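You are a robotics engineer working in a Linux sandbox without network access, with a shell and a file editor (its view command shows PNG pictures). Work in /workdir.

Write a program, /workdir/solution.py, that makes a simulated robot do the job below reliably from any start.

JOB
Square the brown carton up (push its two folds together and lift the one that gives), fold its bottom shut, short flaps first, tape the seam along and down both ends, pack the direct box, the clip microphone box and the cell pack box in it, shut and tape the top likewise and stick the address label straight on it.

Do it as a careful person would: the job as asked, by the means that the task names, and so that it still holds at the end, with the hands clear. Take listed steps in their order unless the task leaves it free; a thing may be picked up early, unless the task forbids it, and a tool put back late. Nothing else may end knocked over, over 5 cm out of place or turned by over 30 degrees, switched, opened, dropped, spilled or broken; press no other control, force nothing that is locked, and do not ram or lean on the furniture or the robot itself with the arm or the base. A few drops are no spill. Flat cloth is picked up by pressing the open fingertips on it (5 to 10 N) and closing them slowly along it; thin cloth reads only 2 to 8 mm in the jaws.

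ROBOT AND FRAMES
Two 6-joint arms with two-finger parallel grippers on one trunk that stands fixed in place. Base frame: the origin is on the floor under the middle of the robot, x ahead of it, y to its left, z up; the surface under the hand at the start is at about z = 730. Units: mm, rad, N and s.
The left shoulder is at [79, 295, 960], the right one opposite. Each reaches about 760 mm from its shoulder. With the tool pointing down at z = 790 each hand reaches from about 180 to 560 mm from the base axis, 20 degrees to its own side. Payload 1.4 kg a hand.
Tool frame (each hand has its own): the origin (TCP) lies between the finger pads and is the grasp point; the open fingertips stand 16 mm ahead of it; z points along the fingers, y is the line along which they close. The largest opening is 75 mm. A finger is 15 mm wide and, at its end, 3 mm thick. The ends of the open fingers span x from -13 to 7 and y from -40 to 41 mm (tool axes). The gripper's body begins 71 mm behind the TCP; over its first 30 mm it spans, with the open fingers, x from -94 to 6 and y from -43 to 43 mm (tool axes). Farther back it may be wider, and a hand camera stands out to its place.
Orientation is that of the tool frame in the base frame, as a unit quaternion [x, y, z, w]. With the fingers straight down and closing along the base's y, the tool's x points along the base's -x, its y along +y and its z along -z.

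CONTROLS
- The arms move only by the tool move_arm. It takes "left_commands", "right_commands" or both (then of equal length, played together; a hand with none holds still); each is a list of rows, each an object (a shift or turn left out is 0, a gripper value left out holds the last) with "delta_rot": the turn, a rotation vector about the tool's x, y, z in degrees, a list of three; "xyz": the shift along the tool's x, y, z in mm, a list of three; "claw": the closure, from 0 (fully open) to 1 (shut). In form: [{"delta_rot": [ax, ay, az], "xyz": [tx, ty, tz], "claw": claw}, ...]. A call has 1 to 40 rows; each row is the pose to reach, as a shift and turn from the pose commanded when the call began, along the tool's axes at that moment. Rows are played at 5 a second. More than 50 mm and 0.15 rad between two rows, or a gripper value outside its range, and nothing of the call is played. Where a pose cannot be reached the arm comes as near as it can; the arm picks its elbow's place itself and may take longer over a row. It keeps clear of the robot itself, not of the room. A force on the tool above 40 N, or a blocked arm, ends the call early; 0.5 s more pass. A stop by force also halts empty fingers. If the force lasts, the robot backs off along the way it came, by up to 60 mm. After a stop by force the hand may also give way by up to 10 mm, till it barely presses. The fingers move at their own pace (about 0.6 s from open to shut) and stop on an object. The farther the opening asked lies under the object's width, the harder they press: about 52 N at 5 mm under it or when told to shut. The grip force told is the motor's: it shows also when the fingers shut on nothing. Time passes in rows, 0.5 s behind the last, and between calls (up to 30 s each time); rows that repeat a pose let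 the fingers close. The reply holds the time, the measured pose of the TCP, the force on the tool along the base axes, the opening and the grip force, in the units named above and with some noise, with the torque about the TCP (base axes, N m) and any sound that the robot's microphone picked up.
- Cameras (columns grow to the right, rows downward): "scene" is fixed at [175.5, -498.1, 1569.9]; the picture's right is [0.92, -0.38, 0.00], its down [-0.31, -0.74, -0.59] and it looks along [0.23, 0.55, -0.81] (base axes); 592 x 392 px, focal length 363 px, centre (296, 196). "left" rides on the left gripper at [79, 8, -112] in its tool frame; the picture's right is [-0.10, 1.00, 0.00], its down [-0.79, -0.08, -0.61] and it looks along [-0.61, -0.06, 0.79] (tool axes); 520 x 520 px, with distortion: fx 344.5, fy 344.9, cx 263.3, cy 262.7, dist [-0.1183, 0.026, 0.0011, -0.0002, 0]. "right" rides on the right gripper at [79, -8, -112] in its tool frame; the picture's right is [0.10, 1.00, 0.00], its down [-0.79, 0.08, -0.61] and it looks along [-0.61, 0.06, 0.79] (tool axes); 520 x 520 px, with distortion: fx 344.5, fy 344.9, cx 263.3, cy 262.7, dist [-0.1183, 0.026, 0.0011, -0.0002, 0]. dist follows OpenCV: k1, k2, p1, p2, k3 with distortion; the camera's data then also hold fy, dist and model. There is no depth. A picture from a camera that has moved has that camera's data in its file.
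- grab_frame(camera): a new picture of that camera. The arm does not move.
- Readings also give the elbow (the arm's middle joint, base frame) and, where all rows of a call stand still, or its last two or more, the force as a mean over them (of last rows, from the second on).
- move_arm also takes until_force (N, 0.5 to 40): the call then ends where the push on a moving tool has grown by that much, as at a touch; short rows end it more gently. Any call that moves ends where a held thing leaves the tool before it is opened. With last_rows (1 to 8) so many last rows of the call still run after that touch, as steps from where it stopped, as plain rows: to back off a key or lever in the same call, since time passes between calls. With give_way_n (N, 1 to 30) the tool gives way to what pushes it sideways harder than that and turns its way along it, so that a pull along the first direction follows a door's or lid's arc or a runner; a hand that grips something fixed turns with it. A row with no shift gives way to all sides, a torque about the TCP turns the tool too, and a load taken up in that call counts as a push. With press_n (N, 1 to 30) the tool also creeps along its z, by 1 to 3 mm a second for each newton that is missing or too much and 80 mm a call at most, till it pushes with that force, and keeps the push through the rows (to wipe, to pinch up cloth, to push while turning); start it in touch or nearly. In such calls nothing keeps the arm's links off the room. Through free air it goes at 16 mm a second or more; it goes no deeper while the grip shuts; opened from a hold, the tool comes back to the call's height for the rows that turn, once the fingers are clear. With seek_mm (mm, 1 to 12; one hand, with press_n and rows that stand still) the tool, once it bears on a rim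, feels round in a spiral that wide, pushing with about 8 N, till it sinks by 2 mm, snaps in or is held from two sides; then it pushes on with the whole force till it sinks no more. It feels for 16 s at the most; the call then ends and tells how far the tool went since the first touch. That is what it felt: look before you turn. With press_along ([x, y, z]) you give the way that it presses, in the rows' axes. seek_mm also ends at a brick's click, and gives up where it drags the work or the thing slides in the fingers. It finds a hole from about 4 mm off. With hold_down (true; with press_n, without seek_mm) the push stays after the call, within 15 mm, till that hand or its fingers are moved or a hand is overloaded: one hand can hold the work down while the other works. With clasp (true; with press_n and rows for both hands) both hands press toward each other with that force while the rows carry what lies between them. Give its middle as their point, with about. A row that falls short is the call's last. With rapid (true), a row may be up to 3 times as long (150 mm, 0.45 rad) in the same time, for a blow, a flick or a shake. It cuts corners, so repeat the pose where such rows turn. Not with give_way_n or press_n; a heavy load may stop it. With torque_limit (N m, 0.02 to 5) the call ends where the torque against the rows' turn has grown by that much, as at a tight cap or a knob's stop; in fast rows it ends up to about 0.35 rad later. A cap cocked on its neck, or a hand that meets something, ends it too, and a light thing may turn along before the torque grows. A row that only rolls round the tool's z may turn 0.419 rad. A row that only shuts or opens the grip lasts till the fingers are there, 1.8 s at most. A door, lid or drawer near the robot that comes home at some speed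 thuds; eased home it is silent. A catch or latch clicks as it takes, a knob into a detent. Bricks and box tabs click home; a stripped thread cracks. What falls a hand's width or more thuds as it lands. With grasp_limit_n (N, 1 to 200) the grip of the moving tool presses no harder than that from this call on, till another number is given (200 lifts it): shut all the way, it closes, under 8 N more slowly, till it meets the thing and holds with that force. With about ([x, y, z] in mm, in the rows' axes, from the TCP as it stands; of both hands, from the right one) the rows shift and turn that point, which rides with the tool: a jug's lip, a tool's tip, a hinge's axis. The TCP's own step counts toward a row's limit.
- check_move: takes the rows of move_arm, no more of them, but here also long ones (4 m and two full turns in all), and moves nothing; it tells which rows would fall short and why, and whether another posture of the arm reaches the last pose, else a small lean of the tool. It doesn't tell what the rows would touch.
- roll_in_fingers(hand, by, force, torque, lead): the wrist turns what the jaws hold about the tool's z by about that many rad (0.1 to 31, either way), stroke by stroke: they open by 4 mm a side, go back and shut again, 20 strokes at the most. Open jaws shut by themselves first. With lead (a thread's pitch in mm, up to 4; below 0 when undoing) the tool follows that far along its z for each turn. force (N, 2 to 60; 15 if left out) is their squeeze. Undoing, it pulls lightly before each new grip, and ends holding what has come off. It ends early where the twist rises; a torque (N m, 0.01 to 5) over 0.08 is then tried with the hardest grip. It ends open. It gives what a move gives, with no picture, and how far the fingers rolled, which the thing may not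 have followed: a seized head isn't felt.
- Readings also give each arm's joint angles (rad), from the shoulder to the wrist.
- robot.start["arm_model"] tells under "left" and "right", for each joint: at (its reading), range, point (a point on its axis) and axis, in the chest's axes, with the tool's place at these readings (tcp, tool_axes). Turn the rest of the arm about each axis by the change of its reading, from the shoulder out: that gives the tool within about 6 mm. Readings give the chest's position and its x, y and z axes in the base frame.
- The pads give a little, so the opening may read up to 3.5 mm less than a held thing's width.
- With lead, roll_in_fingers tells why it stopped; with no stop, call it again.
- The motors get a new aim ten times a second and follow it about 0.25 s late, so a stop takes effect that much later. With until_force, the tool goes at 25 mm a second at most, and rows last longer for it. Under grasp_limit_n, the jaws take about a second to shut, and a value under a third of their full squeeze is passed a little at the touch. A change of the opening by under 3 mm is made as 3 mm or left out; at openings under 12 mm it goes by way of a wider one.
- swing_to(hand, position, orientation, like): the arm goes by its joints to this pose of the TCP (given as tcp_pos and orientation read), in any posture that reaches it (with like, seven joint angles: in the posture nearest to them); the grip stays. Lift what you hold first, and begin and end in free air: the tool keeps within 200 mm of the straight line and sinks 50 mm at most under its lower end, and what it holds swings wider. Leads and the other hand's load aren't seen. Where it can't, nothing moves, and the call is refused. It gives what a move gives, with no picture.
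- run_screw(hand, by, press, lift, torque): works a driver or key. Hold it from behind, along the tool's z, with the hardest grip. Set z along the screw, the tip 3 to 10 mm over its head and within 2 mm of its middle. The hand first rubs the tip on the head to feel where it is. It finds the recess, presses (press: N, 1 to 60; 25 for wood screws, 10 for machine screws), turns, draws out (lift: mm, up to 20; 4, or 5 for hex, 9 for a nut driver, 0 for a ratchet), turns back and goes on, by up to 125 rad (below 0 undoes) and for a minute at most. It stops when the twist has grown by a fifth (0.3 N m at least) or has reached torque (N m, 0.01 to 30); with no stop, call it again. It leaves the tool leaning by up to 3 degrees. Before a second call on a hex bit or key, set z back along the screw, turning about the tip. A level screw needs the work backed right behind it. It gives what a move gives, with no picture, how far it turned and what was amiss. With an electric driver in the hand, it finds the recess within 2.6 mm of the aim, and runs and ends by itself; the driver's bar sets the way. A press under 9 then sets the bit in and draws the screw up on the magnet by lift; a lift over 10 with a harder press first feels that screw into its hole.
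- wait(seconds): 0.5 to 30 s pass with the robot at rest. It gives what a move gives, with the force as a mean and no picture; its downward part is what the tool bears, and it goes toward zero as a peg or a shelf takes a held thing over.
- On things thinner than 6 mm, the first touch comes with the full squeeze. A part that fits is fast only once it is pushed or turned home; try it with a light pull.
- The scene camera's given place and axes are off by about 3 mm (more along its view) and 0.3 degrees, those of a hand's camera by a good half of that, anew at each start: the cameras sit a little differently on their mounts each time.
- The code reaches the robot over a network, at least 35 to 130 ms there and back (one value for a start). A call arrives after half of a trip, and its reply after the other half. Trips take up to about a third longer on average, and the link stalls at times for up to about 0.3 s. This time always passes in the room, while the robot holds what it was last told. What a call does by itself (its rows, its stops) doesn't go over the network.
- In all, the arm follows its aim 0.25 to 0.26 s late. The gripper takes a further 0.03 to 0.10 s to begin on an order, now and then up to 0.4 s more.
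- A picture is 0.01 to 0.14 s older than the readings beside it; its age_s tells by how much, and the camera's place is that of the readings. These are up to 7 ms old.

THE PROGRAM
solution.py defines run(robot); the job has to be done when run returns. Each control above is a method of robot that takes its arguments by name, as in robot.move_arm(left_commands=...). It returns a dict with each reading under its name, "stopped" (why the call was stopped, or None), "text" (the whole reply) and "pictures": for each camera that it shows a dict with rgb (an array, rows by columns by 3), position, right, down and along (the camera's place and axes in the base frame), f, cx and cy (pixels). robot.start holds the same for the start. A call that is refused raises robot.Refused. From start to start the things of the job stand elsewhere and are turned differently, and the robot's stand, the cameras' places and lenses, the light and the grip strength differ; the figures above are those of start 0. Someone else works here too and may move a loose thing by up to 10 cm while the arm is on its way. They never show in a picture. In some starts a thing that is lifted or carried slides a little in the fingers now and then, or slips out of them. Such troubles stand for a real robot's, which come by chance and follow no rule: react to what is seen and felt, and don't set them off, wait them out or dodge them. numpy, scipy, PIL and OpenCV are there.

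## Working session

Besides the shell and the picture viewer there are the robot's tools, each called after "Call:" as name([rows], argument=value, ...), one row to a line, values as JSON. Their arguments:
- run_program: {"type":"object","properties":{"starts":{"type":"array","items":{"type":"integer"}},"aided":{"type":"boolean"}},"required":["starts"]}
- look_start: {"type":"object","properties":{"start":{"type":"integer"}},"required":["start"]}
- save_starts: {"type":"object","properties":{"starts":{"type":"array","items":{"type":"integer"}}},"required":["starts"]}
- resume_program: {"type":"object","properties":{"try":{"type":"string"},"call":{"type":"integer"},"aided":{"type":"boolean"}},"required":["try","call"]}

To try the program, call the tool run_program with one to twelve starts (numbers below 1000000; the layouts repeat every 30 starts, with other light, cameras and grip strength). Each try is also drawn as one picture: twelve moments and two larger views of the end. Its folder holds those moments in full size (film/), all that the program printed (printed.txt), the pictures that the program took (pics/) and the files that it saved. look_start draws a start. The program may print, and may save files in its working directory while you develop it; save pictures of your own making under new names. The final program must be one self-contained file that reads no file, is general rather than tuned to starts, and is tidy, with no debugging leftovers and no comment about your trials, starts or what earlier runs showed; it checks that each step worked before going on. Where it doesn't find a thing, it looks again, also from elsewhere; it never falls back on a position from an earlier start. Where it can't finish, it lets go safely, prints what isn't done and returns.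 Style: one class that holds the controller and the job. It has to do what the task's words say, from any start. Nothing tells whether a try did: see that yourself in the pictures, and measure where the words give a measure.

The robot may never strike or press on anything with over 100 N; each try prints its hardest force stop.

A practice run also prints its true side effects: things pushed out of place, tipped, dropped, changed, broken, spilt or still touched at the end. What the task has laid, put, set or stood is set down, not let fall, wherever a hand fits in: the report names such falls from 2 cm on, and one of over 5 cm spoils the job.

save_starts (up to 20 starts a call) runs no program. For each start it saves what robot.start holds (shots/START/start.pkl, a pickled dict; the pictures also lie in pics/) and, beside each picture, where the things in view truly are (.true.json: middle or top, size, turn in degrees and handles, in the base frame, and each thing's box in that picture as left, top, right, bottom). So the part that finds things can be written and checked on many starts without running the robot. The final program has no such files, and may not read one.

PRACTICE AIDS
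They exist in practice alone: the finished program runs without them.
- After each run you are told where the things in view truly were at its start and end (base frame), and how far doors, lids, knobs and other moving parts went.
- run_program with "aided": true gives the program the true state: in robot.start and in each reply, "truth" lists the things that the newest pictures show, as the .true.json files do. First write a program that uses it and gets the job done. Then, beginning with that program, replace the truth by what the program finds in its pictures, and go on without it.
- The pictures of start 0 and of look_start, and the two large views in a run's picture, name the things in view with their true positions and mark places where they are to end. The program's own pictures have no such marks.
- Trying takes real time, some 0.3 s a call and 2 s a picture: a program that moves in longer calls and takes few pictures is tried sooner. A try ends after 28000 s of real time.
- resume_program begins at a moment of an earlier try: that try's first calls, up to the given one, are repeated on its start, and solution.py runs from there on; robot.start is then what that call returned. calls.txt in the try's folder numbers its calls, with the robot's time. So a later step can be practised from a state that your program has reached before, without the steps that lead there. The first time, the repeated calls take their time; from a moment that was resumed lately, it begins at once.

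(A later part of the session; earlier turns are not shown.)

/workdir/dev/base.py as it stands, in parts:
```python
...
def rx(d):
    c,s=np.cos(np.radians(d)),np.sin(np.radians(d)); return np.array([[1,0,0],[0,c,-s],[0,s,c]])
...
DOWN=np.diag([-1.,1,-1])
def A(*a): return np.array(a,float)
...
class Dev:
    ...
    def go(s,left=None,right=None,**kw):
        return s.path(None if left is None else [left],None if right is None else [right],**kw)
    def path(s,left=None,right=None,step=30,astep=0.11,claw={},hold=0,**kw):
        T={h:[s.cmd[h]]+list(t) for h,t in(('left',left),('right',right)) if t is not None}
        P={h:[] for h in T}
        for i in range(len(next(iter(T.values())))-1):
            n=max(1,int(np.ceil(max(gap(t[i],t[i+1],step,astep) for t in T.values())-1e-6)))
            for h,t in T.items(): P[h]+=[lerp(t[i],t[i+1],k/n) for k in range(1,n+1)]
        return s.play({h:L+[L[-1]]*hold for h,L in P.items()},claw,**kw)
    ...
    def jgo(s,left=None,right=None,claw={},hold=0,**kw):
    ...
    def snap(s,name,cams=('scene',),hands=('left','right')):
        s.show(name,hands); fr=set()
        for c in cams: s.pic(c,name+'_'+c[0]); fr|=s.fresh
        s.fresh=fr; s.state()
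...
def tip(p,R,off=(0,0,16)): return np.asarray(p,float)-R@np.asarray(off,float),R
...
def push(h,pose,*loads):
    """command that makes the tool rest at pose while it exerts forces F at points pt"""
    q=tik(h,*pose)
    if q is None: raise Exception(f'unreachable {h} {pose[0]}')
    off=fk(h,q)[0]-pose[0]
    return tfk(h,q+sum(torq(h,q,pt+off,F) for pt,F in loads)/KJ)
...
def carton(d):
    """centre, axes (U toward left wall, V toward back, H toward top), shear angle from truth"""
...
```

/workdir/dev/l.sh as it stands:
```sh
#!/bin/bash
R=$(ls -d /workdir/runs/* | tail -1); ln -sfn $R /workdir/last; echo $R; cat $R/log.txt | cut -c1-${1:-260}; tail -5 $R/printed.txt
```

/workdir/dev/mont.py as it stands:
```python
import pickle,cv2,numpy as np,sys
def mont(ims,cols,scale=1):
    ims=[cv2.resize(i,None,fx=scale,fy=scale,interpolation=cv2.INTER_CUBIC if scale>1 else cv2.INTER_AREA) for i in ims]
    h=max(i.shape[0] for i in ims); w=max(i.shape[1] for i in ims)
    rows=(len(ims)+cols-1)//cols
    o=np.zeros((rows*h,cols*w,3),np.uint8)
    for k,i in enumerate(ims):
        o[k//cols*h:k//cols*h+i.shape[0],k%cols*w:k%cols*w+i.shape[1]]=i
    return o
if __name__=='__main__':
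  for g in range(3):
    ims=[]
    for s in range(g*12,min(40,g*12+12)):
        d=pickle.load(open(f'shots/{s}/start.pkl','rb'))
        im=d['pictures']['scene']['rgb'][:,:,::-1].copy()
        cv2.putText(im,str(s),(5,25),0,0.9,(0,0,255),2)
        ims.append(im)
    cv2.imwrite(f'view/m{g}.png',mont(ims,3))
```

```bash
cd /workdir && dev/l.sh 220 | grep -v '^ *$' | sed 's/Bbf=0 Btf=0//; s/Fbf=-*0 Ftf=-*0//'
```

```text
/workdir/runs/021_start16
sq n=8 t=15.2 | l p=[428  14 745] e=[-1 10  1] er=2.3 F=[-2  5  0] w=0.0 | r p=[ 439 -326  749] e=[ 1 -7  1] er=1.8 F=[-0 -3 -1] w=0.0
s5 n=9 t=16.6 | l p=[427  15 745] e=[-2 10  1] er=2.4 F=[-1  5 -0] w=0.0 | r p=[ 440 -325  760] e=[ 2 -7 -1] er=1.9 F=[ 2 -3 -0] w=0.0
     Bw=178  lbf=0 ltf=0 lw=2 C[ 438 -152  742.] U[-0.01  1   -0.04] H[1   0.01 0  ]
s10 n=11 t=18.0 | l p=[427  15 745] e=[-2 11  1] er=2.6 F=[-1  5  0] w=0.0 | r p=[ 439 -324  771] e=[ 1 -7 -1] er=2.1 F=[ 0 -3 -1] w=0.0
     Bw=178  lbf=0 ltf=0 lw=2 C[ 438 -151  748.] U[-0.01  1   -0.07] H[1   0.01 0  ]
s20 n=13 t=19.8 | l p=[426  16 746] e=[-3 12  1] er=2.9 F=[-1  4  0] w=0.0 | r p=[ 439 -320  792] e=[ 1 -9 -1] er=2.5 F=[ 0 -4 -1] w=0.0
     Bw=178  lbf=0 ltf=0 lw=2 C[ 438 -149  759.] U[-0.01  0.99 -0.14] H[ 1    0.01 -0  ]
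s30 n=15 t=21.6 | l p=[425  19 746] e=[-4 15  2] er=3.6 F=[-1  4 -0] w=0.0 | r p=[ 440 -312  814] e=[  2 -11  -0] er=3.3 F=[ 0 -4  0] w=0.0
     Bw=178  lbf=0 ltf=0 lw=2 C[ 437 -144  769.] U[-0.02  0.98 -0.2 ] H[ 1    0.02 -0  ]
s40 n=17 t=23.4 | l p=[425  21 747] e=[-4 17  2] er=4.3 F=[-0  5  1] w=0.0 | r p=[ 440 -304  833] e=[  2 -16  -0] er=4.2 F=[ 1 -5  0] w=0.0
     Bw=178  lbf=0 ltf=0 lw=2 C[ 437 -138  778.] U[-0.02  0.97 -0.25] H[1   0.02 0  ]
s50 n=19 t=25.2 | l p=[424  26 747] e=[-5 22  3] er=5.4 F=[1 6 1] w=0.0 | r p=[ 439 -292  850] e=[  1 -21   0] er=5.7 F=[-3 -7  2] w=0.0
     Bw=178  lbf=0 ltf=0 lw=2 C[ 435 -130  787.] U[-0.01  0.95 -0.31] H[1   0.01 0  ]
s60 n=21 t=27.0 | l p=[423  31 748] e=[-6 27  4] er=6.8 F=[0 6 2] w=0.0 | r p=[ 437 -280  863] e=[ -1 -27   0] er=7.6 F=[-0 -9  2] w=0.0
     Bw=178  lbf=0 ltf=0 lw=2 C[ 434 -122  793.] U[-0.01  0.94 -0.34] H[ 1    0.01 -0  ]
```

```bash
cd /workdir; ls; ls runs; wc -l dev/*.py
```

```text
dev
last
pics
runs
shots
solution.py
start0
view
002_start1
004_start16
005_start16
005_start46
006_start25
006_start28
007_start16
008_start16
009_start16
010_start16
011_start16
012_start16
013_start16
014_start16
015_start16
016_start16
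017_start16
018_start16
019_start16
020_start16
021_start16
  213 dev/base.py
   28 dev/camerr.py
   24 dev/e1.py
   15 dev/e2.py
   20 dev/e3.py
   10 dev/e4.py
   17 dev/e5.py
   15 dev/e6.py
   24 dev/e7.py
   13 dev/e8.py
   93 dev/fitcal.py
   31 dev/fitmodel.py
   50 dev/fitmodel2.py
   19 dev/fitmodel3.py
   25 dev/k1.py
   18 dev/k2.py
   10 dev/k3.py
   18 dev/kin0.py
    9 dev/m.py
   18 dev/mont.py
   18 dev/ortho.py
   24 dev/plotlay.py
   14 dev/stiff.py
   13 dev/summ.py
   17 dev/summ2.py
   20 dev/v.py
  776 total
```

```bash
cd /workdir; cat dev/base.py; cat dev/e7.py; cat dev/l.sh dev/v.py
```

```text
import numpy as np, cv2, pickle, os, time, json
from scipy.spatial.transform import Rotation as Rot
np.set_printoptions(suppress=True,linewidth=200,precision=2)
def rv(v): return Rot.from_rotvec(np.asarray(v,float)).as_matrix()
def rx(d):
    c,s=np.cos(np.radians(d)),np.sin(np.radians(d)); return np.array([[1,0,0],[0,c,-s],[0,s,c]])
def ry(d):
    c,s=np.cos(np.radians(d)),np.sin(np.radians(d)); return np.array([[c,0,s],[0,1,0],[-s,0,c]])
def rz(d):
    c,s=np.cos(np.radians(d)),np.sin(np.radians(d)); return np.array([[c,-s,0],[s,c,0],[0,0,1]])
DOWN=np.diag([-1.,1,-1])
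def A(*a): return np.array(a,float)
def unit(v): return v/np.linalg.norm(v)
SIDE={'left':1,'right':-1}
LO=A(-2.583,-1.536,0.035,-1.536,0.035,-2.059); HI=A(3.019,2.059,3.054,1.536,3.107,2.059)
def frames(h,q):
    """joint points, axes, tcp, R"""
    sg=-SIDE[h]; d=np.degrees(q)
    P=[A(60,300*SIDE[h],960)]; R=rz(sg*d[0]); X=[A(0,0,sg)]
    P.append(P[-1]+R@A(20,0,0)); X+= [R[:,1]]*3; R=R@ry(d[1])
    P.append(P[-1]+R@A(0,0,264)); R=R@ry(d[2]-90)
    P.append(P[-1]+R@A(245,0,60)); R=R@ry(d[3]-90)
    P.append(P[-1]+R@A(0,0,-74)); X.append(-sg*R[:,0]); R=R@rx(-sg*(d[4]-90))
    P.append(P[-1]); X.append(-sg*R[:,2]); R=R@rz(-sg*d[5])
    return np.array(P),np.array(X),P[-1]+R@A(-44,0,-166.3),R@DOWN
def fk(h,q): return frames(h,q)[2:]
def ik(h,p,R,flip=False):
    sg=-SIDE[h]; W=p-R@A(44,0,166.3)-A(60,300*SIDE[h],960)
    a=np.arctan2(W[1],W[0]); M=rz(-np.degrees(a))@R@DOWN
    z=M[:,2]; b=np.arcsin(np.clip(-z[1],-1,1)); pitch=np.arctan2(z[0],z[2])
    N=rx(-np.degrees(b))@ry(-np.degrees(pitch))@M; c=np.arctan2(N[1,0],N[0,0])
    r=np.hypot(W[0],W[1])-20+74*np.sin(pitch); zz=W[2]+74*np.cos(pitch)
    L2=np.hypot(245,60); D=np.hypot(r,zz); ce=(D*D-264**2-L2**2)/(2*264*L2)
    if abs(ce)>1: return None
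    e=np.arccos(ce); q2=np.arctan2(r,zz)-np.arctan2(L2*np.sin(e),264+L2*ce); q3=e+np.arctan2(60,245)
    q4=(pitch+np.pi-q2-q3+np.pi)%(2*np.pi)-np.pi
    return A(sg*a,q2,q3,q4,np.pi/2-sg*b,-sg*c)
def margin(h,p,R):
    q=ik(h,p,R)
    if q is None: return -1
    m=np.minimum(q-LO,HI-q); m[2]=min(m[2],q[2]-0.40)
    return m.min()
def tool(z,x=None,y=None):
    z=unit(np.asarray(z,float))
    if x is not None:
        x=unit(np.asarray(x,float)-z*np.dot(x,z)); y=np.cross(z,x)
    else:
        y=unit(np.asarray(y,float)-z*np.dot(y,z)); x=np.cross(y,z)
    return np.array([x,y,z]).T
def proj(c,P,R=None,p=None):
    if R is None: R=np.array([c['right'],c['down'],c['along']]).T
    if p is None: p=c['position']
    Q=(np.asarray(P)-p)@R; x=Q[...,0]/Q[...,2]; y=Q[...,1]/Q[...,2]
    if 'dist' in c:
        k1,k2,p1,p2,k3=c['dist']; r=x*x+y*y; g=1+k1*r+k2*r*r
        x,y=x*g+2*p1*x*y+p2*(r+2*x*x),y*g+p1*(r+2*y*y)+2*p2*x*y
    return np.stack([c['f']*x+c['cx'],c.get('fy',c['f'])*y+c['cy']],-1)
import sys
if os.path.exists('.link'): sys.stdout=open('log.txt','w',buffering=1)
CAL={'left':(np.radians(A(-.55,1.28,-.5,3.4,-1.57,-.2)),np.radians(A(.04,-.7,0)),A(12.5,1.6,-3)),
     'right':(np.radians(A(.59,1.25,-.35,4.4,1.03,-.2)),np.radians(A(-.35,-.45,0)),A(18,-1.3,-.8))}
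def tfk(h,q):
    dq,w,t=CAL[h]; p,R=fk(h,q+dq); B=A(60,300*SIDE[h],920); Rb=rv(w); return B+Rb@(p-B)+t,Rb@R
def tik(h,p,R):
    dq,w,t=CAL[h]; B=A(60,300*SIDE[h],920); Rb=rv(w); q=ik(h,Rb.T@(p-t-B)+B,Rb.T@R)
    return None if q is None else q-dq
def tmargin(h,p,R):
    q=tik(h,p,R)
    if q is None: return -1
    m=np.minimum(q-LO,HI-q); m[2]=min(m[2],q[2]-0.30)
    return m.min()
def tcam(h,c,last):
    p0=A(*last[h+'_tcp_pos']); R0=Rot.from_quat(last[h+'_orientation']).as_matrix()
    Rc=np.array([c['right'],c['down'],c['along']]).T
    R0=Rc@camR(h).T if False else R0
    p,R=tfk(h,ik(h,p0,R0)); return R@R0.T@Rc,p+R@R0.T@(c['position']-p0)
def lerp(a,b,t): return a[0]+(b[0]-a[0])*t,a[1]@rv(Rot.from_matrix(a[1].T@b[1]).as_rotvec()*t)
def gap(a,b,step,astep): return max(np.linalg.norm(a[0]-b[0])/step,Rot.from_matrix(a[1].T@b[1]).magnitude()/astep)
class Dev:
    def __init__(s,robot):
        s.r=robot; s.last=robot.start; s.cmd={}; s.n=0; s.truth={}
        for h in SIDE: s.cmd[h]=s.pose(h)
    def rpose(s,h): return np.array(s.last[h+'_tcp_pos'],float),Rot.from_quat(s.last[h+'_orientation']).as_matrix()
    def pose(s,h): return tfk(h,ik(h,*s.rpose(h)))
    def q(s,h): return np.delete(s.last[h+'_joint angles'],2)
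    def F(s,h): return A(*s.last.get(h+'_mean force',s.last[h+'_contact_force']))
    def rows(s,h,poses,claw=None):
        p0,R0=fk(h,tik(h,*s.cmd[h])); out=[]
        for k,P in enumerate(poses):
            p,R=fk(h,tik(h,*P))
            d={'xyz':(R0.T@(p-p0)).tolist(),'delta_rot':np.degrees(Rot.from_matrix(R0.T@R).as_rotvec()).tolist()}
            if claw is not None: d['claw']=float(claw if np.isscalar(claw) else claw[k])
            out.append(d)
        return out
    def go(s,left=None,right=None,**kw):
        return s.path(None if left is None else [left],None if right is None else [right],**kw)
    def path(s,left=None,right=None,step=30,astep=0.11,claw={},hold=0,**kw):
        T={h:[s.cmd[h]]+list(t) for h,t in(('left',left),('right',right)) if t is not None}
        P={h:[] for h in T}
        for i in range(len(next(iter(T.values())))-1):
            n=max(1,int(np.ceil(max(gap(t[i],t[i+1],step,astep) for t in T.values())-1e-6)))
            for h,t in T.items(): P[h]+=[lerp(t[i],t[i+1],k/n) for k in range(1,n+1)]
        return s.play({h:L+[L[-1]]*hold for h,L in P.items()},claw,**kw)
    def rel(s,h,v,**kw): return s.go(**{h:(s.cmd[h][0]+v,s.cmd[h][1])},**kw)
    def jgo(s,left=None,right=None,claw={},hold=0,**kw):
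        T={h:t for h,t in(('left',left),('right',right)) if t is not None}
        for h,t in T.items():
            if tmargin(h,*t)<0: raise Exception(f'unreachable {h} {t[0]} {tik(h,*t)}')
        Q={h:(tik(h,*s.cmd[h]),tik(h,*t)) for h,t in T.items()}
        n=1
        while True:
            P={h:[tfk(h,a+(b-a)*k/n) for k in range(n+1)] for h,(a,b) in Q.items()}
            if all(gap(a,b,40,.13)<1 for L in P.values() for a,b in zip(L,L[1:])): break
            n+=1
        return s.play({h:L[1:]+[L[-1]]*hold for h,L in P.items()},claw,**kw)
    def play(s,P,claw={},**kw):
        n=len(next(iter(P.values())))
        for h in P:
            for p,R in P[h]:
                if tmargin(h,p,R)<0.0: raise Exception(f'unreachable {h} {p} {tik(h,p,R)}')
        for i in range(0,n,40):
            a={h+'_commands':s.rows(h,P[h][i:i+40],claw.get(h) if np.isscalar(claw.get(h,0)) else claw[h][i:i+40]) for h in P}
            s.last=s.r.move_arm(**a,**kw); s.n+=1
            for h in P: s.cmd[h]=P[h][i:i+40][-1]
            if not s.last['stopped']: pickle.dump([(h,tik(h,*s.cmd[h]),ik(h,*s.rpose(h)),s.last[h+'_contact_force'],s.last[h+'_wrist_torque']) for h in P],open('stiff.pkl','ab'))
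            ex={k:v for k,v in s.last.items() if k not in KNOWN and 'joints allow' not in k and 'mean force' not in k}
            if ex and not s.last['stopped']: print('EXTRA',ex)
            if s.last['stopped']:
                print('STOP',s.last['stopped'][:90])
                for h in P: s.cmd[h]=s.pose(h)
                break
        return s.last
    def grip(s,h,c,n=1,**kw): return s.play({h:[s.cmd[h]]*n},{h:c},**kw)
    def wait(s,t): s.last=s.r.wait(seconds=t); s.n+=1
    def pic(s,c,name=None):
        r=s.r.grab_frame(camera=c); p=r['pictures'][c]; s.n+=1
        if name:
            pickle.dump((r,s.last),open(name+'.pkl','wb')); cv2.imwrite(name+'.png',p['rgb'][:,:,::-1])
        if 'truth' in r: s.truth.update({t['name']:t for t in r['truth']}); s.fresh={t['name'] for t in r['truth']}
        return r
    def state(s):
        o='   '
        for n in sorted(s.fresh):
            t=s.truth[n]
            if 'now' in t: o+=' '+''.join(w[0] if w not in('front','back') else w[0].upper() for w in n.split()[2:])+f"={t['now']:.0f}"
        k=carton(s)
        if k: o+=f" C{k[0].round(0)} U{k[1][:,0]} H{k[1][:,2]}".replace('. ',' ')
        print(o)
    def snap(s,name,cams=('scene',),hands=('left','right')):
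        s.show(name,hands); fr=set()
        for c in cams: s.pic(c,name+'_'+c[0]); fr|=s.fresh
        s.fresh=fr; s.state()
    def show(s,tag='',hands=('left','right')):
        o=f"{tag} n={s.n} t={s.last['t']:.1f}"
        for h in hands:
            p,R=s.pose(h); c,Rc=s.cmd[h]
            o+=f" | {h[0]} p={p.round(0)} e={(p-c).round(0)} er={np.degrees(Rot.from_matrix(R@Rc.T).magnitude()):.1f} F={s.F(h).round(0)} w={s.last[h+'_width']}"
        print(o.replace('. ',' ').replace('.]',']'))
KNOWN={'stops so far','stopped','text','t','truth','pictures','chest position','chest axes'}|{h+k for h in SIDE for k in('_tcp_pos','_orientation','_contact_force','_wrist_torque','_width','_gripper_force','_joint angles','_elbow')}
CAMP={'left':A(79,8,-112),'right':A(79,-8,-112)}
def camR(h):
    s=SIDE[h]; al=unit(A(-0.61,-0.061*s,0.79)); ri=unit(A(-0.0995*s,0.995,0)); ri=unit(ri-al*(ri@al)); return np.array([ri,np.cross(al,ri),al]).T
def look(h,target,dist,R,px=(0,-0.42)):
    d=R@camR(h)@unit(A(px[0],px[1],1))
    return np.asarray(target,float)-d*dist-R@CAMP[h],R
def radial(h,p): return np.degrees(np.arctan2(p[1]-300*SIDE[h],p[0]-60))

def tip(p,R,off=(0,0,16)): return np.asarray(p,float)-R@np.asarray(off,float),R
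HOME={h:(A(250,400*SIDE[h],1000),rz(28*SIDE[h])@DOWN) for h in SIDE}
ROLLER=A(141.5,-50.5,0)
def gunR(psi,alpha):
    """upright gun pulled along azimuth psi with the handle raised by alpha"""
    s=A(np.cos(np.radians(psi)),np.sin(np.radians(psi)),0); a=np.radians(alpha); z=A(0,0,1)
    X=-(s*np.cos(a)+z*np.sin(a)); Y=z*np.cos(a)-s*np.sin(a); return np.array([X,Y,np.cross(X,Y)]).T
def held(roller,Rg,G): return roller+Rg@(G[0]-ROLLER),Rg@G[1]

KJ=A(80,80,80,10,10,10)
def torq(h,q,pt,F,M=None):
    P,X,_,_=frames(h,q); t=np.array([X[j]@np.cross((pt-P[j])/1000,F) for j in range(6)])
    return t if M is None else t+X@M
def push(h,pose,*loads):
    """command that makes the tool rest at pose while it exerts forces F at points pt"""
    q=tik(h,*pose)
    if q is None: raise Exception(f'unreachable {h} {pose[0]}')
    off=fk(h,q)[0]-pose[0]
    return tfk(h,q+sum(torq(h,q,pt+off,F) for pt,F in loads)/KJ)
def gunpose(pose,G):
    Rg=pose[1]@G[1].T; return pose[0]-Rg@(G[0]-ROLLER),Rg
def carton(d):
    """centre, axes (U toward left wall, V toward back, H toward top), shear angle from truth"""
    T={n:d.truth[n] for n in d.fresh}; a=90
    for n,f in(('left wall',lambda v:v),('right wall',lambda v:v),('back wall',lambda v:180-v)):
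        if 'brown carton '+n in T: a=f(T['brown carton '+n]['now'])
    c,s=np.cos(np.radians(a)),np.sin(np.radians(a)); e=A(-c,s,0)
    W={'front':-70*e,'back':70*e,'left':A(100,0,0),'right':A(-100,0,0)}; M=[];P=[]
    for w,m in W.items():
        t=T.get('brown carton' if w=='front' else f'brown carton {w} wall')
        if t: M.append(m); P.append(t['centre'])
        for end,sg in(('top',1),('bottom',-1)):
            t=T.get(f'brown carton {w} {end} flap')
            if t: M.append(m+A(0,0,sg*(51 if w in('front','back') else 47))); P.append(t['pivot'])
    M=np.array(M);P=np.array(P,float)
    if len(M)<3: return None
    R=Rot.align_vectors(P-P.mean(0),M-M.mean(0))[0].as_matrix(); return P.mean(0)-R@M.mean(0),R,a
def clasp(h,c,phi,beta,half=100,yaw=0):
    s=SIDE[h]; t=np.radians(phi); b=np.radians(beta)
    u=A(np.sin(t),0,-np.cos(t)); n=A(0,-s,0); z=n*np.cos(b)+u*np.sin(b)
    R=rz(yaw)@tool(z,x=u*np.cos(b)-n*np.sin(b))
    return tip(A(*c)-rz(yaw)@n*half,R,(6 if beta<0 else -9,0,16))
def cshow(d):
    k=carton(d)
    if k: print('    C',k[0].round(0),'U',k[1][:,0],'H',k[1][:,2],'a',k[2])
    return k

def run(robot):
    d=Dev(robot)
    RL=rx(15)@ry(-22)@DOWN; RR=rx(5)@DOWN
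    d.jgo(left=tip(A(410,35,850),DOWN),right=tip(A(438,-345,850),RR),claw={'right':1,'left':1})
    d.go(left=tip(A(410,35,745),DOWN)); d.go(left=tip(A(425,230,745),DOWN),step=12); d.go(left=tip(A(425,200,820),DOWN))
    d.jgo(left=tip(A(435,40,800),RL))
    d.go(left=tip(A(435,30,750),RL),right=tip(A(438,-345,750),RR))
    d.go(left=tip(A(435,28,730),RL),right=tip(A(438,-343,733),RR),step=6)
    d.go(left=tip(A(435,8,730),RL),right=tip(A(438,-318,733),RR),step=4,hold=2); d.snap('sq',())
    def arc(a,r): return A(438,-186-r*np.cos(np.radians(a)),733+r*np.sin(np.radians(a)))
    for a in(5,10,20,30,40,50,60):
        d.go(right=tip(arc(a,131),RR),step=5,hold=1); d.snap(f's{a}')
        if carton(d)[2]>10: break
    else: return
    d.go(left=tip(A(435,14,731),rx(-30)@DOWN),right=tip(arc(a,131),rx(30)@DOWN),astep=.05); d.snap('s')
    def arc(a,r,g=0): return A(438,-180-r*np.cos(np.radians(a))-g*np.sin(np.radians(a)),734+r*np.sin(np.radians(a))-g*np.cos(np.radians(a)))
    def P(a,g=0): return tip(arc(a,125,g),rx(np.interp(a,(40,90,150),(40,40,10)))@DOWN)
    d.path(right=[P(b,2) for b in np.linspace(a,70,10)],step=9); d.snap('s70')
    a=70; d.go(left=tip(A(425,14,733),rx(-55)@DOWN),right=P(70,2),astep=.05)
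    for top in(110,125,140,150):
        d.path(right=[P(b,2) for b in np.linspace(a,top,10)],step=9,hold=2); d.snap(f'p{top}',('scene',),['right']); a=max(top-75,38)
        d.path(right=[P(b,10) for b in np.linspace(top,a,10)],step=9,hold=2); d.snap(f'q{top}',('scene',),['right'])
    d.wait(20); d.snap('r',('scene',))
#!/bin/bash
R=$(ls -d /workdir/runs/* | tail -1); ln -sfn $R /workdir/last; echo $R; cat $R/log.txt | cut -c1-${1:-260}; tail -5 $R/printed.txt
#!/usr/bin/env python3
# usage: v.py cols scale [crop x0,y0,x1,y1 for scene] names...   (from last/)
import sys,cv2,os
sys.path.insert(0,'/workdir/dev')
from mont import mont
a=sys.argv[1:]; cols=int(a[0]); sc=float(a[1]); crop=None; ims=[]
for f in a[2:]:
    if ',' in f: crop=[int(v) for v in f.split(',')]; continue
    if f=='-': crop=None; continue
    p=f if f.endswith('.png') else f'/workdir/last/{f}.png'
    im=cv2.imread(p)
    if im is None: print('missing',p); continue
    if crop: im=im[crop[1]:crop[3],crop[0]:crop[2]]
    ims.append((f,im))
H=max(i.shape[0] for _,i in ims)*sc
o=[]
for f,im in ims:
    k=H/im.shape[0]; im=cv2.resize(im,None,fx=k,fy=k,interpolation=cv2.INTER_CUBIC if k>1 else cv2.INTER_AREA)
    cv2.putText(im,os.path.basename(f),(4,16),0,0.55,(0,0,255),2); o.append(im)
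M=mont(o,cols); k=min(1,1500/M.shape[1],1100/M.shape[0]); cv2.imwrite('/workdir/view/a.png',cv2.resize(M,None,fx=k,fy=k,interpolation=cv2.INTER_AREA))
```

View /workdir/start0/pics/000_scene.png

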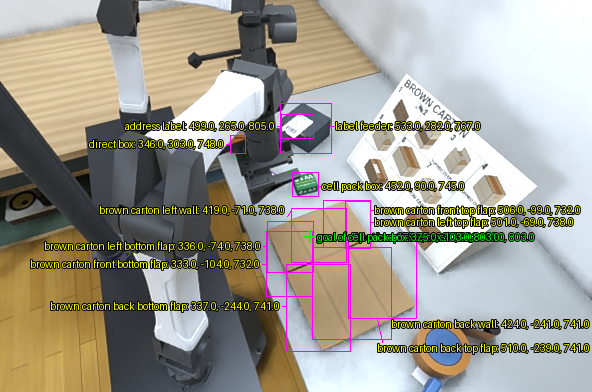

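```bash
cd /workdir; ls shots/16 shots/16/pics; cat shots/16/pics/000_scene.true.json | head -c 6000; ls runs/013_start16; cat runs/013_start16/log.txt | cut -c1-250; cat dev/e3.py
```

```text
shots/16:
pics
start.pkl

shots/16/pics:
000_left.json
000_left.png
000_left.true.json
000_right.json
000_right.png
000_right.true.json
000_scene.json
000_scene.png
000_scene.true.json
{"time_s": 0.0, "things": [{"name": "brown carton", "centre": [438.0, -86.0, 732.0], "size": [200.0, 101.0, 4.0], "yaw": -90.0, "tilt": 0, "foot_top_z": [730.0, 733.0]}, {"name": "direct box", "centre": [439.0, 210.0, 748.0], "size": [100.0, 50.0, 36.0], "yaw": 133.0, "tilt": 0, "foot_top_z": [730.0, 766.0], "box": [201, 282, 227, 327]}, {"name": "brown carton inside", "top": [393.0, -86.0, 803.0], "size": [188.0, 128.0], "yaw": -90.0}, {"name": "clip microphone box", "centre": [405.0, 83.0, 746.0], "size": [110.0, 44.0, 32.0], "yaw": -1.0, "tilt": 0, "foot_top_z": [730.0, 762.0], "box": [270, 277, 285, 302]}, {"name": "cell pack box", "centre": [526.0, 56.0, 745.0], "size": [62.0, 52.0, 30.0], "yaw": -176.0, "tilt": 0, "foot_top_z": [730.0, 760.0]}, {"name": "address label", "centre": [621.0, 104.0, 805.0], "size": [56.0, 90.0, 0.0], "yaw": -90.0, "tilt": 0, "foot_top_z": [804.0, 806.0], "box": [179, 199, 216, 236]}, {"name": "brown carton front bottom flap", "centre": [352.0, -86.0, 732.0], "handles": [[324.0, -54.0, 732.0]], "moves": "turns", "axis": [0.0, 1.0, 0.0], "pivot": [387.0, -86.0, 732.0], "now": 0.0, "shut_open": [90.0, 0.0], "box": [291, 232, 363, 288]}, {"name": "brown carton left bottom flap", "centre": [356.0, -56.0, 738.0], "handles": [[328.0, -78.0, 739.0]], "moves": "turns", "axis": [0.0, -1.0, 0.03], "pivot": [391.0, -56.0, 738.0], "now": 0.0, "shut_open": [90.0, 0.0], "box": [292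, 232, 346, 286]}, {"name": "brown carton back bottom flap", "centre": [352.0, -226.0, 741.0], "handles": [[324.0, -258.0, 741.0]], "moves": "turns", "axis": [0.0, -1.0, 0.0], "pivot": [387.0, -226.0, 741.0], "now": 0.0, "shut_open": [90.0, 0.0], "box": [330, 186, 400, 250]}, {"name": "brown carton left wall", "centre": [438.0, -56.0, 738.0], "moves": "turns", "axis": [-1.0, 0.0, 0.0], "pivot": [438.0, -126.0, 739.0], "now": 2.0, "shut_open": [90.0, 0.0], "box": [268, 207, 327, 263]}, {"name": "brown carton back wall", "centre": [438.0, -226.0, 741.0], "moves": "turns", "axis": [-1.0, 0.0, 0.0], "pivot": [438.0, -326.0, 739.0], "now": 178.0, "shut_open": [90.0, 0.0], "box": [301, 175, 382, 232]}, {"name": "brown carton left top flap", "centre": [520.0, -56.0, 738.0], "handles": [[548.0, -56.0, 738.0]], "moves": "turns", "axis": [0.0, 1.0, -0.03], "pivot": [485.0, -56.0, 738.0], "now": 0.0, "shut_open": [90.0, 0.0], "box": [260, 190, 302, 237]}, {"name": "brown carton front top flap", "centre": [524.0, -86.0, 732.0], "handles": [[552.0, -86.0, 732.0]], "moves": "turns", "axis": [0.0, -1.0, 0.0], "pivot": [489.0, -86.0, 732.0], "now": 0.0, "shut_open": [90.0, 0.0], "box": [259, 189, 302, 211]}, {"name": "brown carton back top flap", "centre": [524.0, -226.0, 741.0], "handles": [[552.0, -226.0, 741.0]], "moves": "turns", "axis": [0.0, 1.0, 0.0], "pivot": [489.0, -226.0, 741.0], "now": 0.0, "shut_open": [90.0, 0.0], "box": [285, 180, 313, 205]}, {"name": "blue tape gun", "centre": [462.0, -472.0, 759.0], "size": [307.0, 125.0, 58.0], "yaw": 10.0, "tilt": 0, "foot_top_z": [730.0, 788.0], "handles": [[373.0, -505.0, 759.0]], "box": [361, 87, 431, 140]}, {"name": "label feeder", "centre": [659.0, 104.0, 767.0], "size": [120.0, 118.0, 75.0], "yaw": -90.0, "tilt": 0, "foot_top_z":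 [730.0, 805.0], "box": [157, 179, 219, 246]}]}calls.txt
film
film.png
log.txt
p110_l.pkl
p110_l.png
p110_s.pkl
p110_s.png
p120_l.pkl
p120_l.png
p120_s.pkl
p120_s.png
p130_l.pkl
p130_l.png
p130_s.pkl
p130_s.png
p138_l.pkl
p138_l.png
p138_s.pkl
p138_s.png
pics
printed.txt
q110_s.pkl
q110_s.png
q120_s.pkl
q120_s.png
q130_s.pkl
q130_s.png
q138_s.pkl
q138_s.png
r110_s.pkl
r110_s.png
r120_s.pkl
r120_s.png
r130_s.pkl
r130_s.png
r138_s.pkl
r138_s.png
s0_s.pkl
s0_s.png
s1_s.pkl
s1_s.png
solution.py
stiff.pkl
t_s.pkl
t_s.png
s0 n=5 t=15.4 | l p=[437  31 743] e=[-1 10 -3] er=2.5 F=[1 6 2] w=0.0 | r p=[ 439 -181  884] e=[1 3 8] er=2.0 F=[ 0 -3  7] w=0.0
    Bbf=0 Btf=0 Bw=87 Fbf=0 Ftf=0 lbf=0 ltf=3 lw=93 rbf=-0 rtf=-0 C[437 -73 805.] U[0   1   0.01] H[ 1 -0  0.]
s1 n=8 t=18.7 | l p=[437  25 745] e=[-1  4 -1] er=1.1 F=[-0  1 -0] w=0.0 | r p=[ 438 -254  926] e=[ 0 -0 -0] er=0.2 F=[-0  0 -1] w=0.0
    Bbf=0 Btf=0 Bw=142 Fbf=0 Ftf=0 lbf=0 ltf=1 lw=38 rbf=-0 C[ 437 -137  778.] U[0   1   0.01] H[ 1 -0  0.]
t n=11 t=21.9 | l p=[330 -19 904] e=[-1  0 -2] er=0.5 F=[-1 -0 -0] w=0.0 | r p=[ 438 -254  926] e=[ 0 -0 -0] er=0.3 F=[ 0 -1 -0] w=0.0
    Bbf=0 Btf=0 Bw=142 Fbf=0 Ftf=0 lbf=0 ltf=1 lw=38 rbf=-0 C[ 437 -137  777.] U[-0  1 -0.] H[1 0 0.]
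p110 n=16 t=35.6 | r p=[437 -73 876] e=[1 0 1] er=0.5 F=[-3 -2 -0] w=52.6
    Bbf=0 Btf=0 Bw=145 Fbf=0 Ftf=0 lbf=0 ltf=1 lw=35 rbf=-0 rw=35 C[ 437 -138  774.] U[-0  1  0.] H[1 0 0.]
q110 n=19 t=40.9 | r p=[ 437 -146  940] e=[ 1 -0 -0] er=0.4 F=[-2 -1 -1] w=52.6
    Bbf=0 Btf=0 Bw=145 Fbf=0 Ftf=0 lbf=0 ltf=1 lw=35 rbf=-0 rw=35 C[ 437 -138  774.] U[-0  1  0.] H[1 0 0.]
r110 n=21 t=51.5
    Bbf=0 Btf=0 Bw=145 Fbf=0 Ftf=0 lbf=0 ltf=1 lw=35 rbf=-0 rw=35 C[ 437 -138  774.] U[-0  1  0.] H[1 0 0.]
t n=22 t=51.5 | l p=[331 -20 905] e=[-0  0 -1] er=0.3 F=[ 0 -0  0] w=0.0 | r p=[ 438 -146  940] e=[ 1 -0 -0] er=0.4 F=[-1 -0 -0] w=52.6
    Bbf=0 Btf=0 Bw=145 Fbf=0 Ftf=0 lbf=0 ltf=1 lw=35 rbf=-0 rw=35 C[ 437 -138  774.] U[-0  1  0.] H[1 0 0.]
p120 n=27 t=64.9 | r p=[435 -61 867] e=[-1 -9  1] er=3.5 F=[-2 -7 -0] w=52.6
    Bbf=0 Btf=0 Bw=148 Fbf=0 Ftf=0 lbf=0 ltf=1 lw=32 rbf=-0 rw=32 C[ 437 -139  771.] U[-0  1  0.] H[1 0 0.]
q120 n=30 t=70.2 | r p=[ 437 -121  942] e=[ 1  1 -0] er=0.3 F=[-2 -1 -1] w=52.6
    Bbf=0 Btf=0 Bw=148 Fbf=0 Ftf=0 lbf=0 ltf=1 lw=32 rbf=-0 rw=32 C[ 437 -139  771.] U[-0  1  0.] H[1 0 0.]
r120 n=32 t=80.8
    Bbf=0 Btf=0 Bw=148 Fbf=0 Ftf=0 lbf=0 ltf=1 lw=32 rbf=-0 rw=32 C[ 437 -139  771.] U[-0  1  0.] H[1 0 0.]
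t n=33 t=80.8 | l p=[331 -17 904] e=[-0  3 -2] er=0.9 F=[-0  0  0] w=0.0 | r p=[ 437 -121  942] e=[ 1  1 -0] er=0.3 F=[-1 -1 -0] w=52.6
    Bbf=0 Btf=0 Bw=148 Fbf=0 Ftf=0 lbf=0 ltf=1 lw=32 rbf=-0 rw=32 C[ 437 -139  771.] U[-0  1  0.] H[1 0 0.]
p130 n=38 t=96.5 | r p=[429 -49 856] e=[ -8 -18   4] er=6.7 F=[ -2 -12   2] w=52.6
    Bbf=0 Btf=0 Bw=151 Fbf=0 Ftf=0 lbf=0 ltf=1 lw=29 rbf=-0 rw=29 C[ 437 -140  768.] U[0 1 0.] H[ 1 -0  0.]
q130 n=41 t=101.8 | r p=[438 -96 939] e=[ 1  0 -1] er=0.4 F=[-3 -1 -1] w=52.6
    Bbf=0 Btf=0 Bw=151 Fbf=0 Ftf=0 lbf=0 ltf=1 lw=29 rbf=-0 rw=29 C[ 437 -140  768.] U[0 1 0.] H[ 1 -0  0.]
r130 n=43 t=112.4
    Bbf=0 Btf=0 Bw=151 Fbf=0 Ftf=0 lbf=0 ltf=1 lw=29 rbf=-0 rw=29 C[ 437 -140  768.] U[0 1 0.] H[ 1 -0  0.]
t n=44 t=112.4 | l p=[330 -17 904] e=[-1  3 -2] er=0.9 F=[-0  1 -0] w=0.0 | r p=[438 -96 939] e=[ 1  0 -1] er=0.4 F=[-2 -1 -0] w=52.6
    Bbf=0 Btf=0 Bw=151 Fbf=0 Ftf=0 lbf=0 ltf=1 lw=29 rbf=-0 rw=29 C[ 437 -140  768.] U[0 1 0.] H[ 1 -0  0.]
p138 n=49 t=128.4 | r p=[421 -40 845] e=[-16 -25   6] er=9.1 F=[  1 -11   6] w=52.6
    Bbf=0 Btf=0 Bw=153 Fbf=0 Ftf=0 lbf=0 ltf=1 lw=27 rbf=-0 rw=27 C[ 437 -141  765.] U[0 1 0.] H[ 1 -0  0.]
q138 n=52 t=133.9 | r p=[437 -77 936] e=[ 0 -1  1] er=0.4 F=[-3 -2 -1] w=52.6
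    Bbf=0 Btf=0 Bw=153 Fbf=0 Ftf=0 lbf=0 ltf=1 lw=27 rbf=-0 rw=27 C[ 437 -141  765.] U[0 1 0.] H[ 1 -0  0.]
r138 n=54 t=144.5
    Bbf=0 Btf=0 Bw=153 Fbf=0 Ftf=0 lbf=0 ltf=1 lw=27 rbf=-0 rw=27 C[ 437 -141  765.] U[0 1 0.] H[ 1 -0  0.]
def run(robot):
    d=Dev(robot)
    # look at the left gripper from the right camera
    d.jgo(left=(A(400,60,900),DOWN),right=(A(330,-250,930),rz(60)@ry(-20)@DOWN))
    d.jgo(right=look('right',A(420,60,960),300,rz(90)@ry(-65)@DOWN,(0,-.3)),hold=2); d.pic('right','v0')
    d.jgo(left=(A(400,60,900),rz(-90)@DOWN),hold=2); d.pic('right','v1')
    d.grip('left',1); d.wait(.5); d.pic('right','v2')
    RL=rx(-30)@DOWN; RR=rx(35)@DOWN
    d.jgo(right=tip(A(438,-345,850),RR),claw={'right':1})
    d.jgo(left=tip(A(438,30,850),RL))
    d.go(left=tip(A(438,30,750),RL),right=tip(A(438,-345,750),RR))
    for h in SIDE:
        d.rel(h,A(0,0,-30),step=3,until_force=4); d.show('touch',[h]); print('tip',d.pose(h)[0]+d.pose(h)[1]@A(0,0,16))
        d.rel(h,A(0,0,1.5))
    zl=(d.cmd['left'][0]+RL@A(0,0,16))[2]; zr=(d.cmd['right'][0]+RR@A(0,0,16))[2]
    d.go(left=tip(A(438,13,zl),RL),right=tip(A(438,-324,zr),RR),step=4,hold=2); d.snap('s0')
    for a in(5,10,20,35,50,70,90,105):
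        r=136-min(a,20)*.3
        d.go(right=tip(A(438,-186-r*np.cos(np.radians(a)),zr+r*np.sin(np.radians(a))),RR),step=6,hold=2); d.snap(f's{a}')
    d.rel('right',A(0,-80,0),step=8); d.snap('s200'); d.wait(5); d.snap('s201')
```

```bash
cd /workdir; cat > dev/e9.py <<'EOF'

def run(robot):
    d=Dev(robot)
    X=438; W=60; cl=1-W/75
    def L(y,lean,F=0,z=731):
        p=A(X,y,z); return push('left',tip(p,rx(-lean)@DOWN,(0,-3*(lean<20),16)),(p,A(0,-F,0)))
    def R(y,z,lean,F=(0,0,0)):
        p=A(X,y,z); return push('right',tip(p,rx(lean)@DOWN,(0,-W/2,9)),(p,A(*F)))
    d.jgo(left=L(30,5,0,850),right=R(-345,850,22),claw={'right':cl,'left':1})
    d.go(left=L(30,5,0,750),right=R(-345,755,22))
    d.go(left=L(28,5),right=R(-342,739,22),step=6)
    d.go(left=L(18,5,3),right=R(-330,739,22,(0,3,0)),step=4,hold=2); d.snap('s0')
    for F,z in((4,750),(5,765),(8,765),(11,765),(14,765),(18,765),(22,765)):
        d.go(left=L(18,5,F),right=R(-329,z,22,(0,F,0)),step=5,hold=2); d.snap(f'f{F}')
        if carton(d)[2]>6: break
    else: return
    a0=carton(d)[2]
    def st(a,yl,lr,g=0,F=1.5):
        c,s=np.cos(np.radians(a)),np.sin(np.radians(a))
        return L(yl+4,np.interp(a,(30,100),(5,38)),F),R(yl-204-140*c,734+140*s-g,lr,(0,F,0))
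    S=[st(a,np.interp(a,(a0,100),(14,-90)),np.interp(a,(20,80),(22,30))) for a in np.linspace(a0,100,12)]
    d.path(left=[s[0] for s in S],right=[s[1] for s in S],step=10,hold=2); d.snap('a100')
EOF
cat dev/base.py dev/e9.py > solution.py
```

```text
(no output)
```

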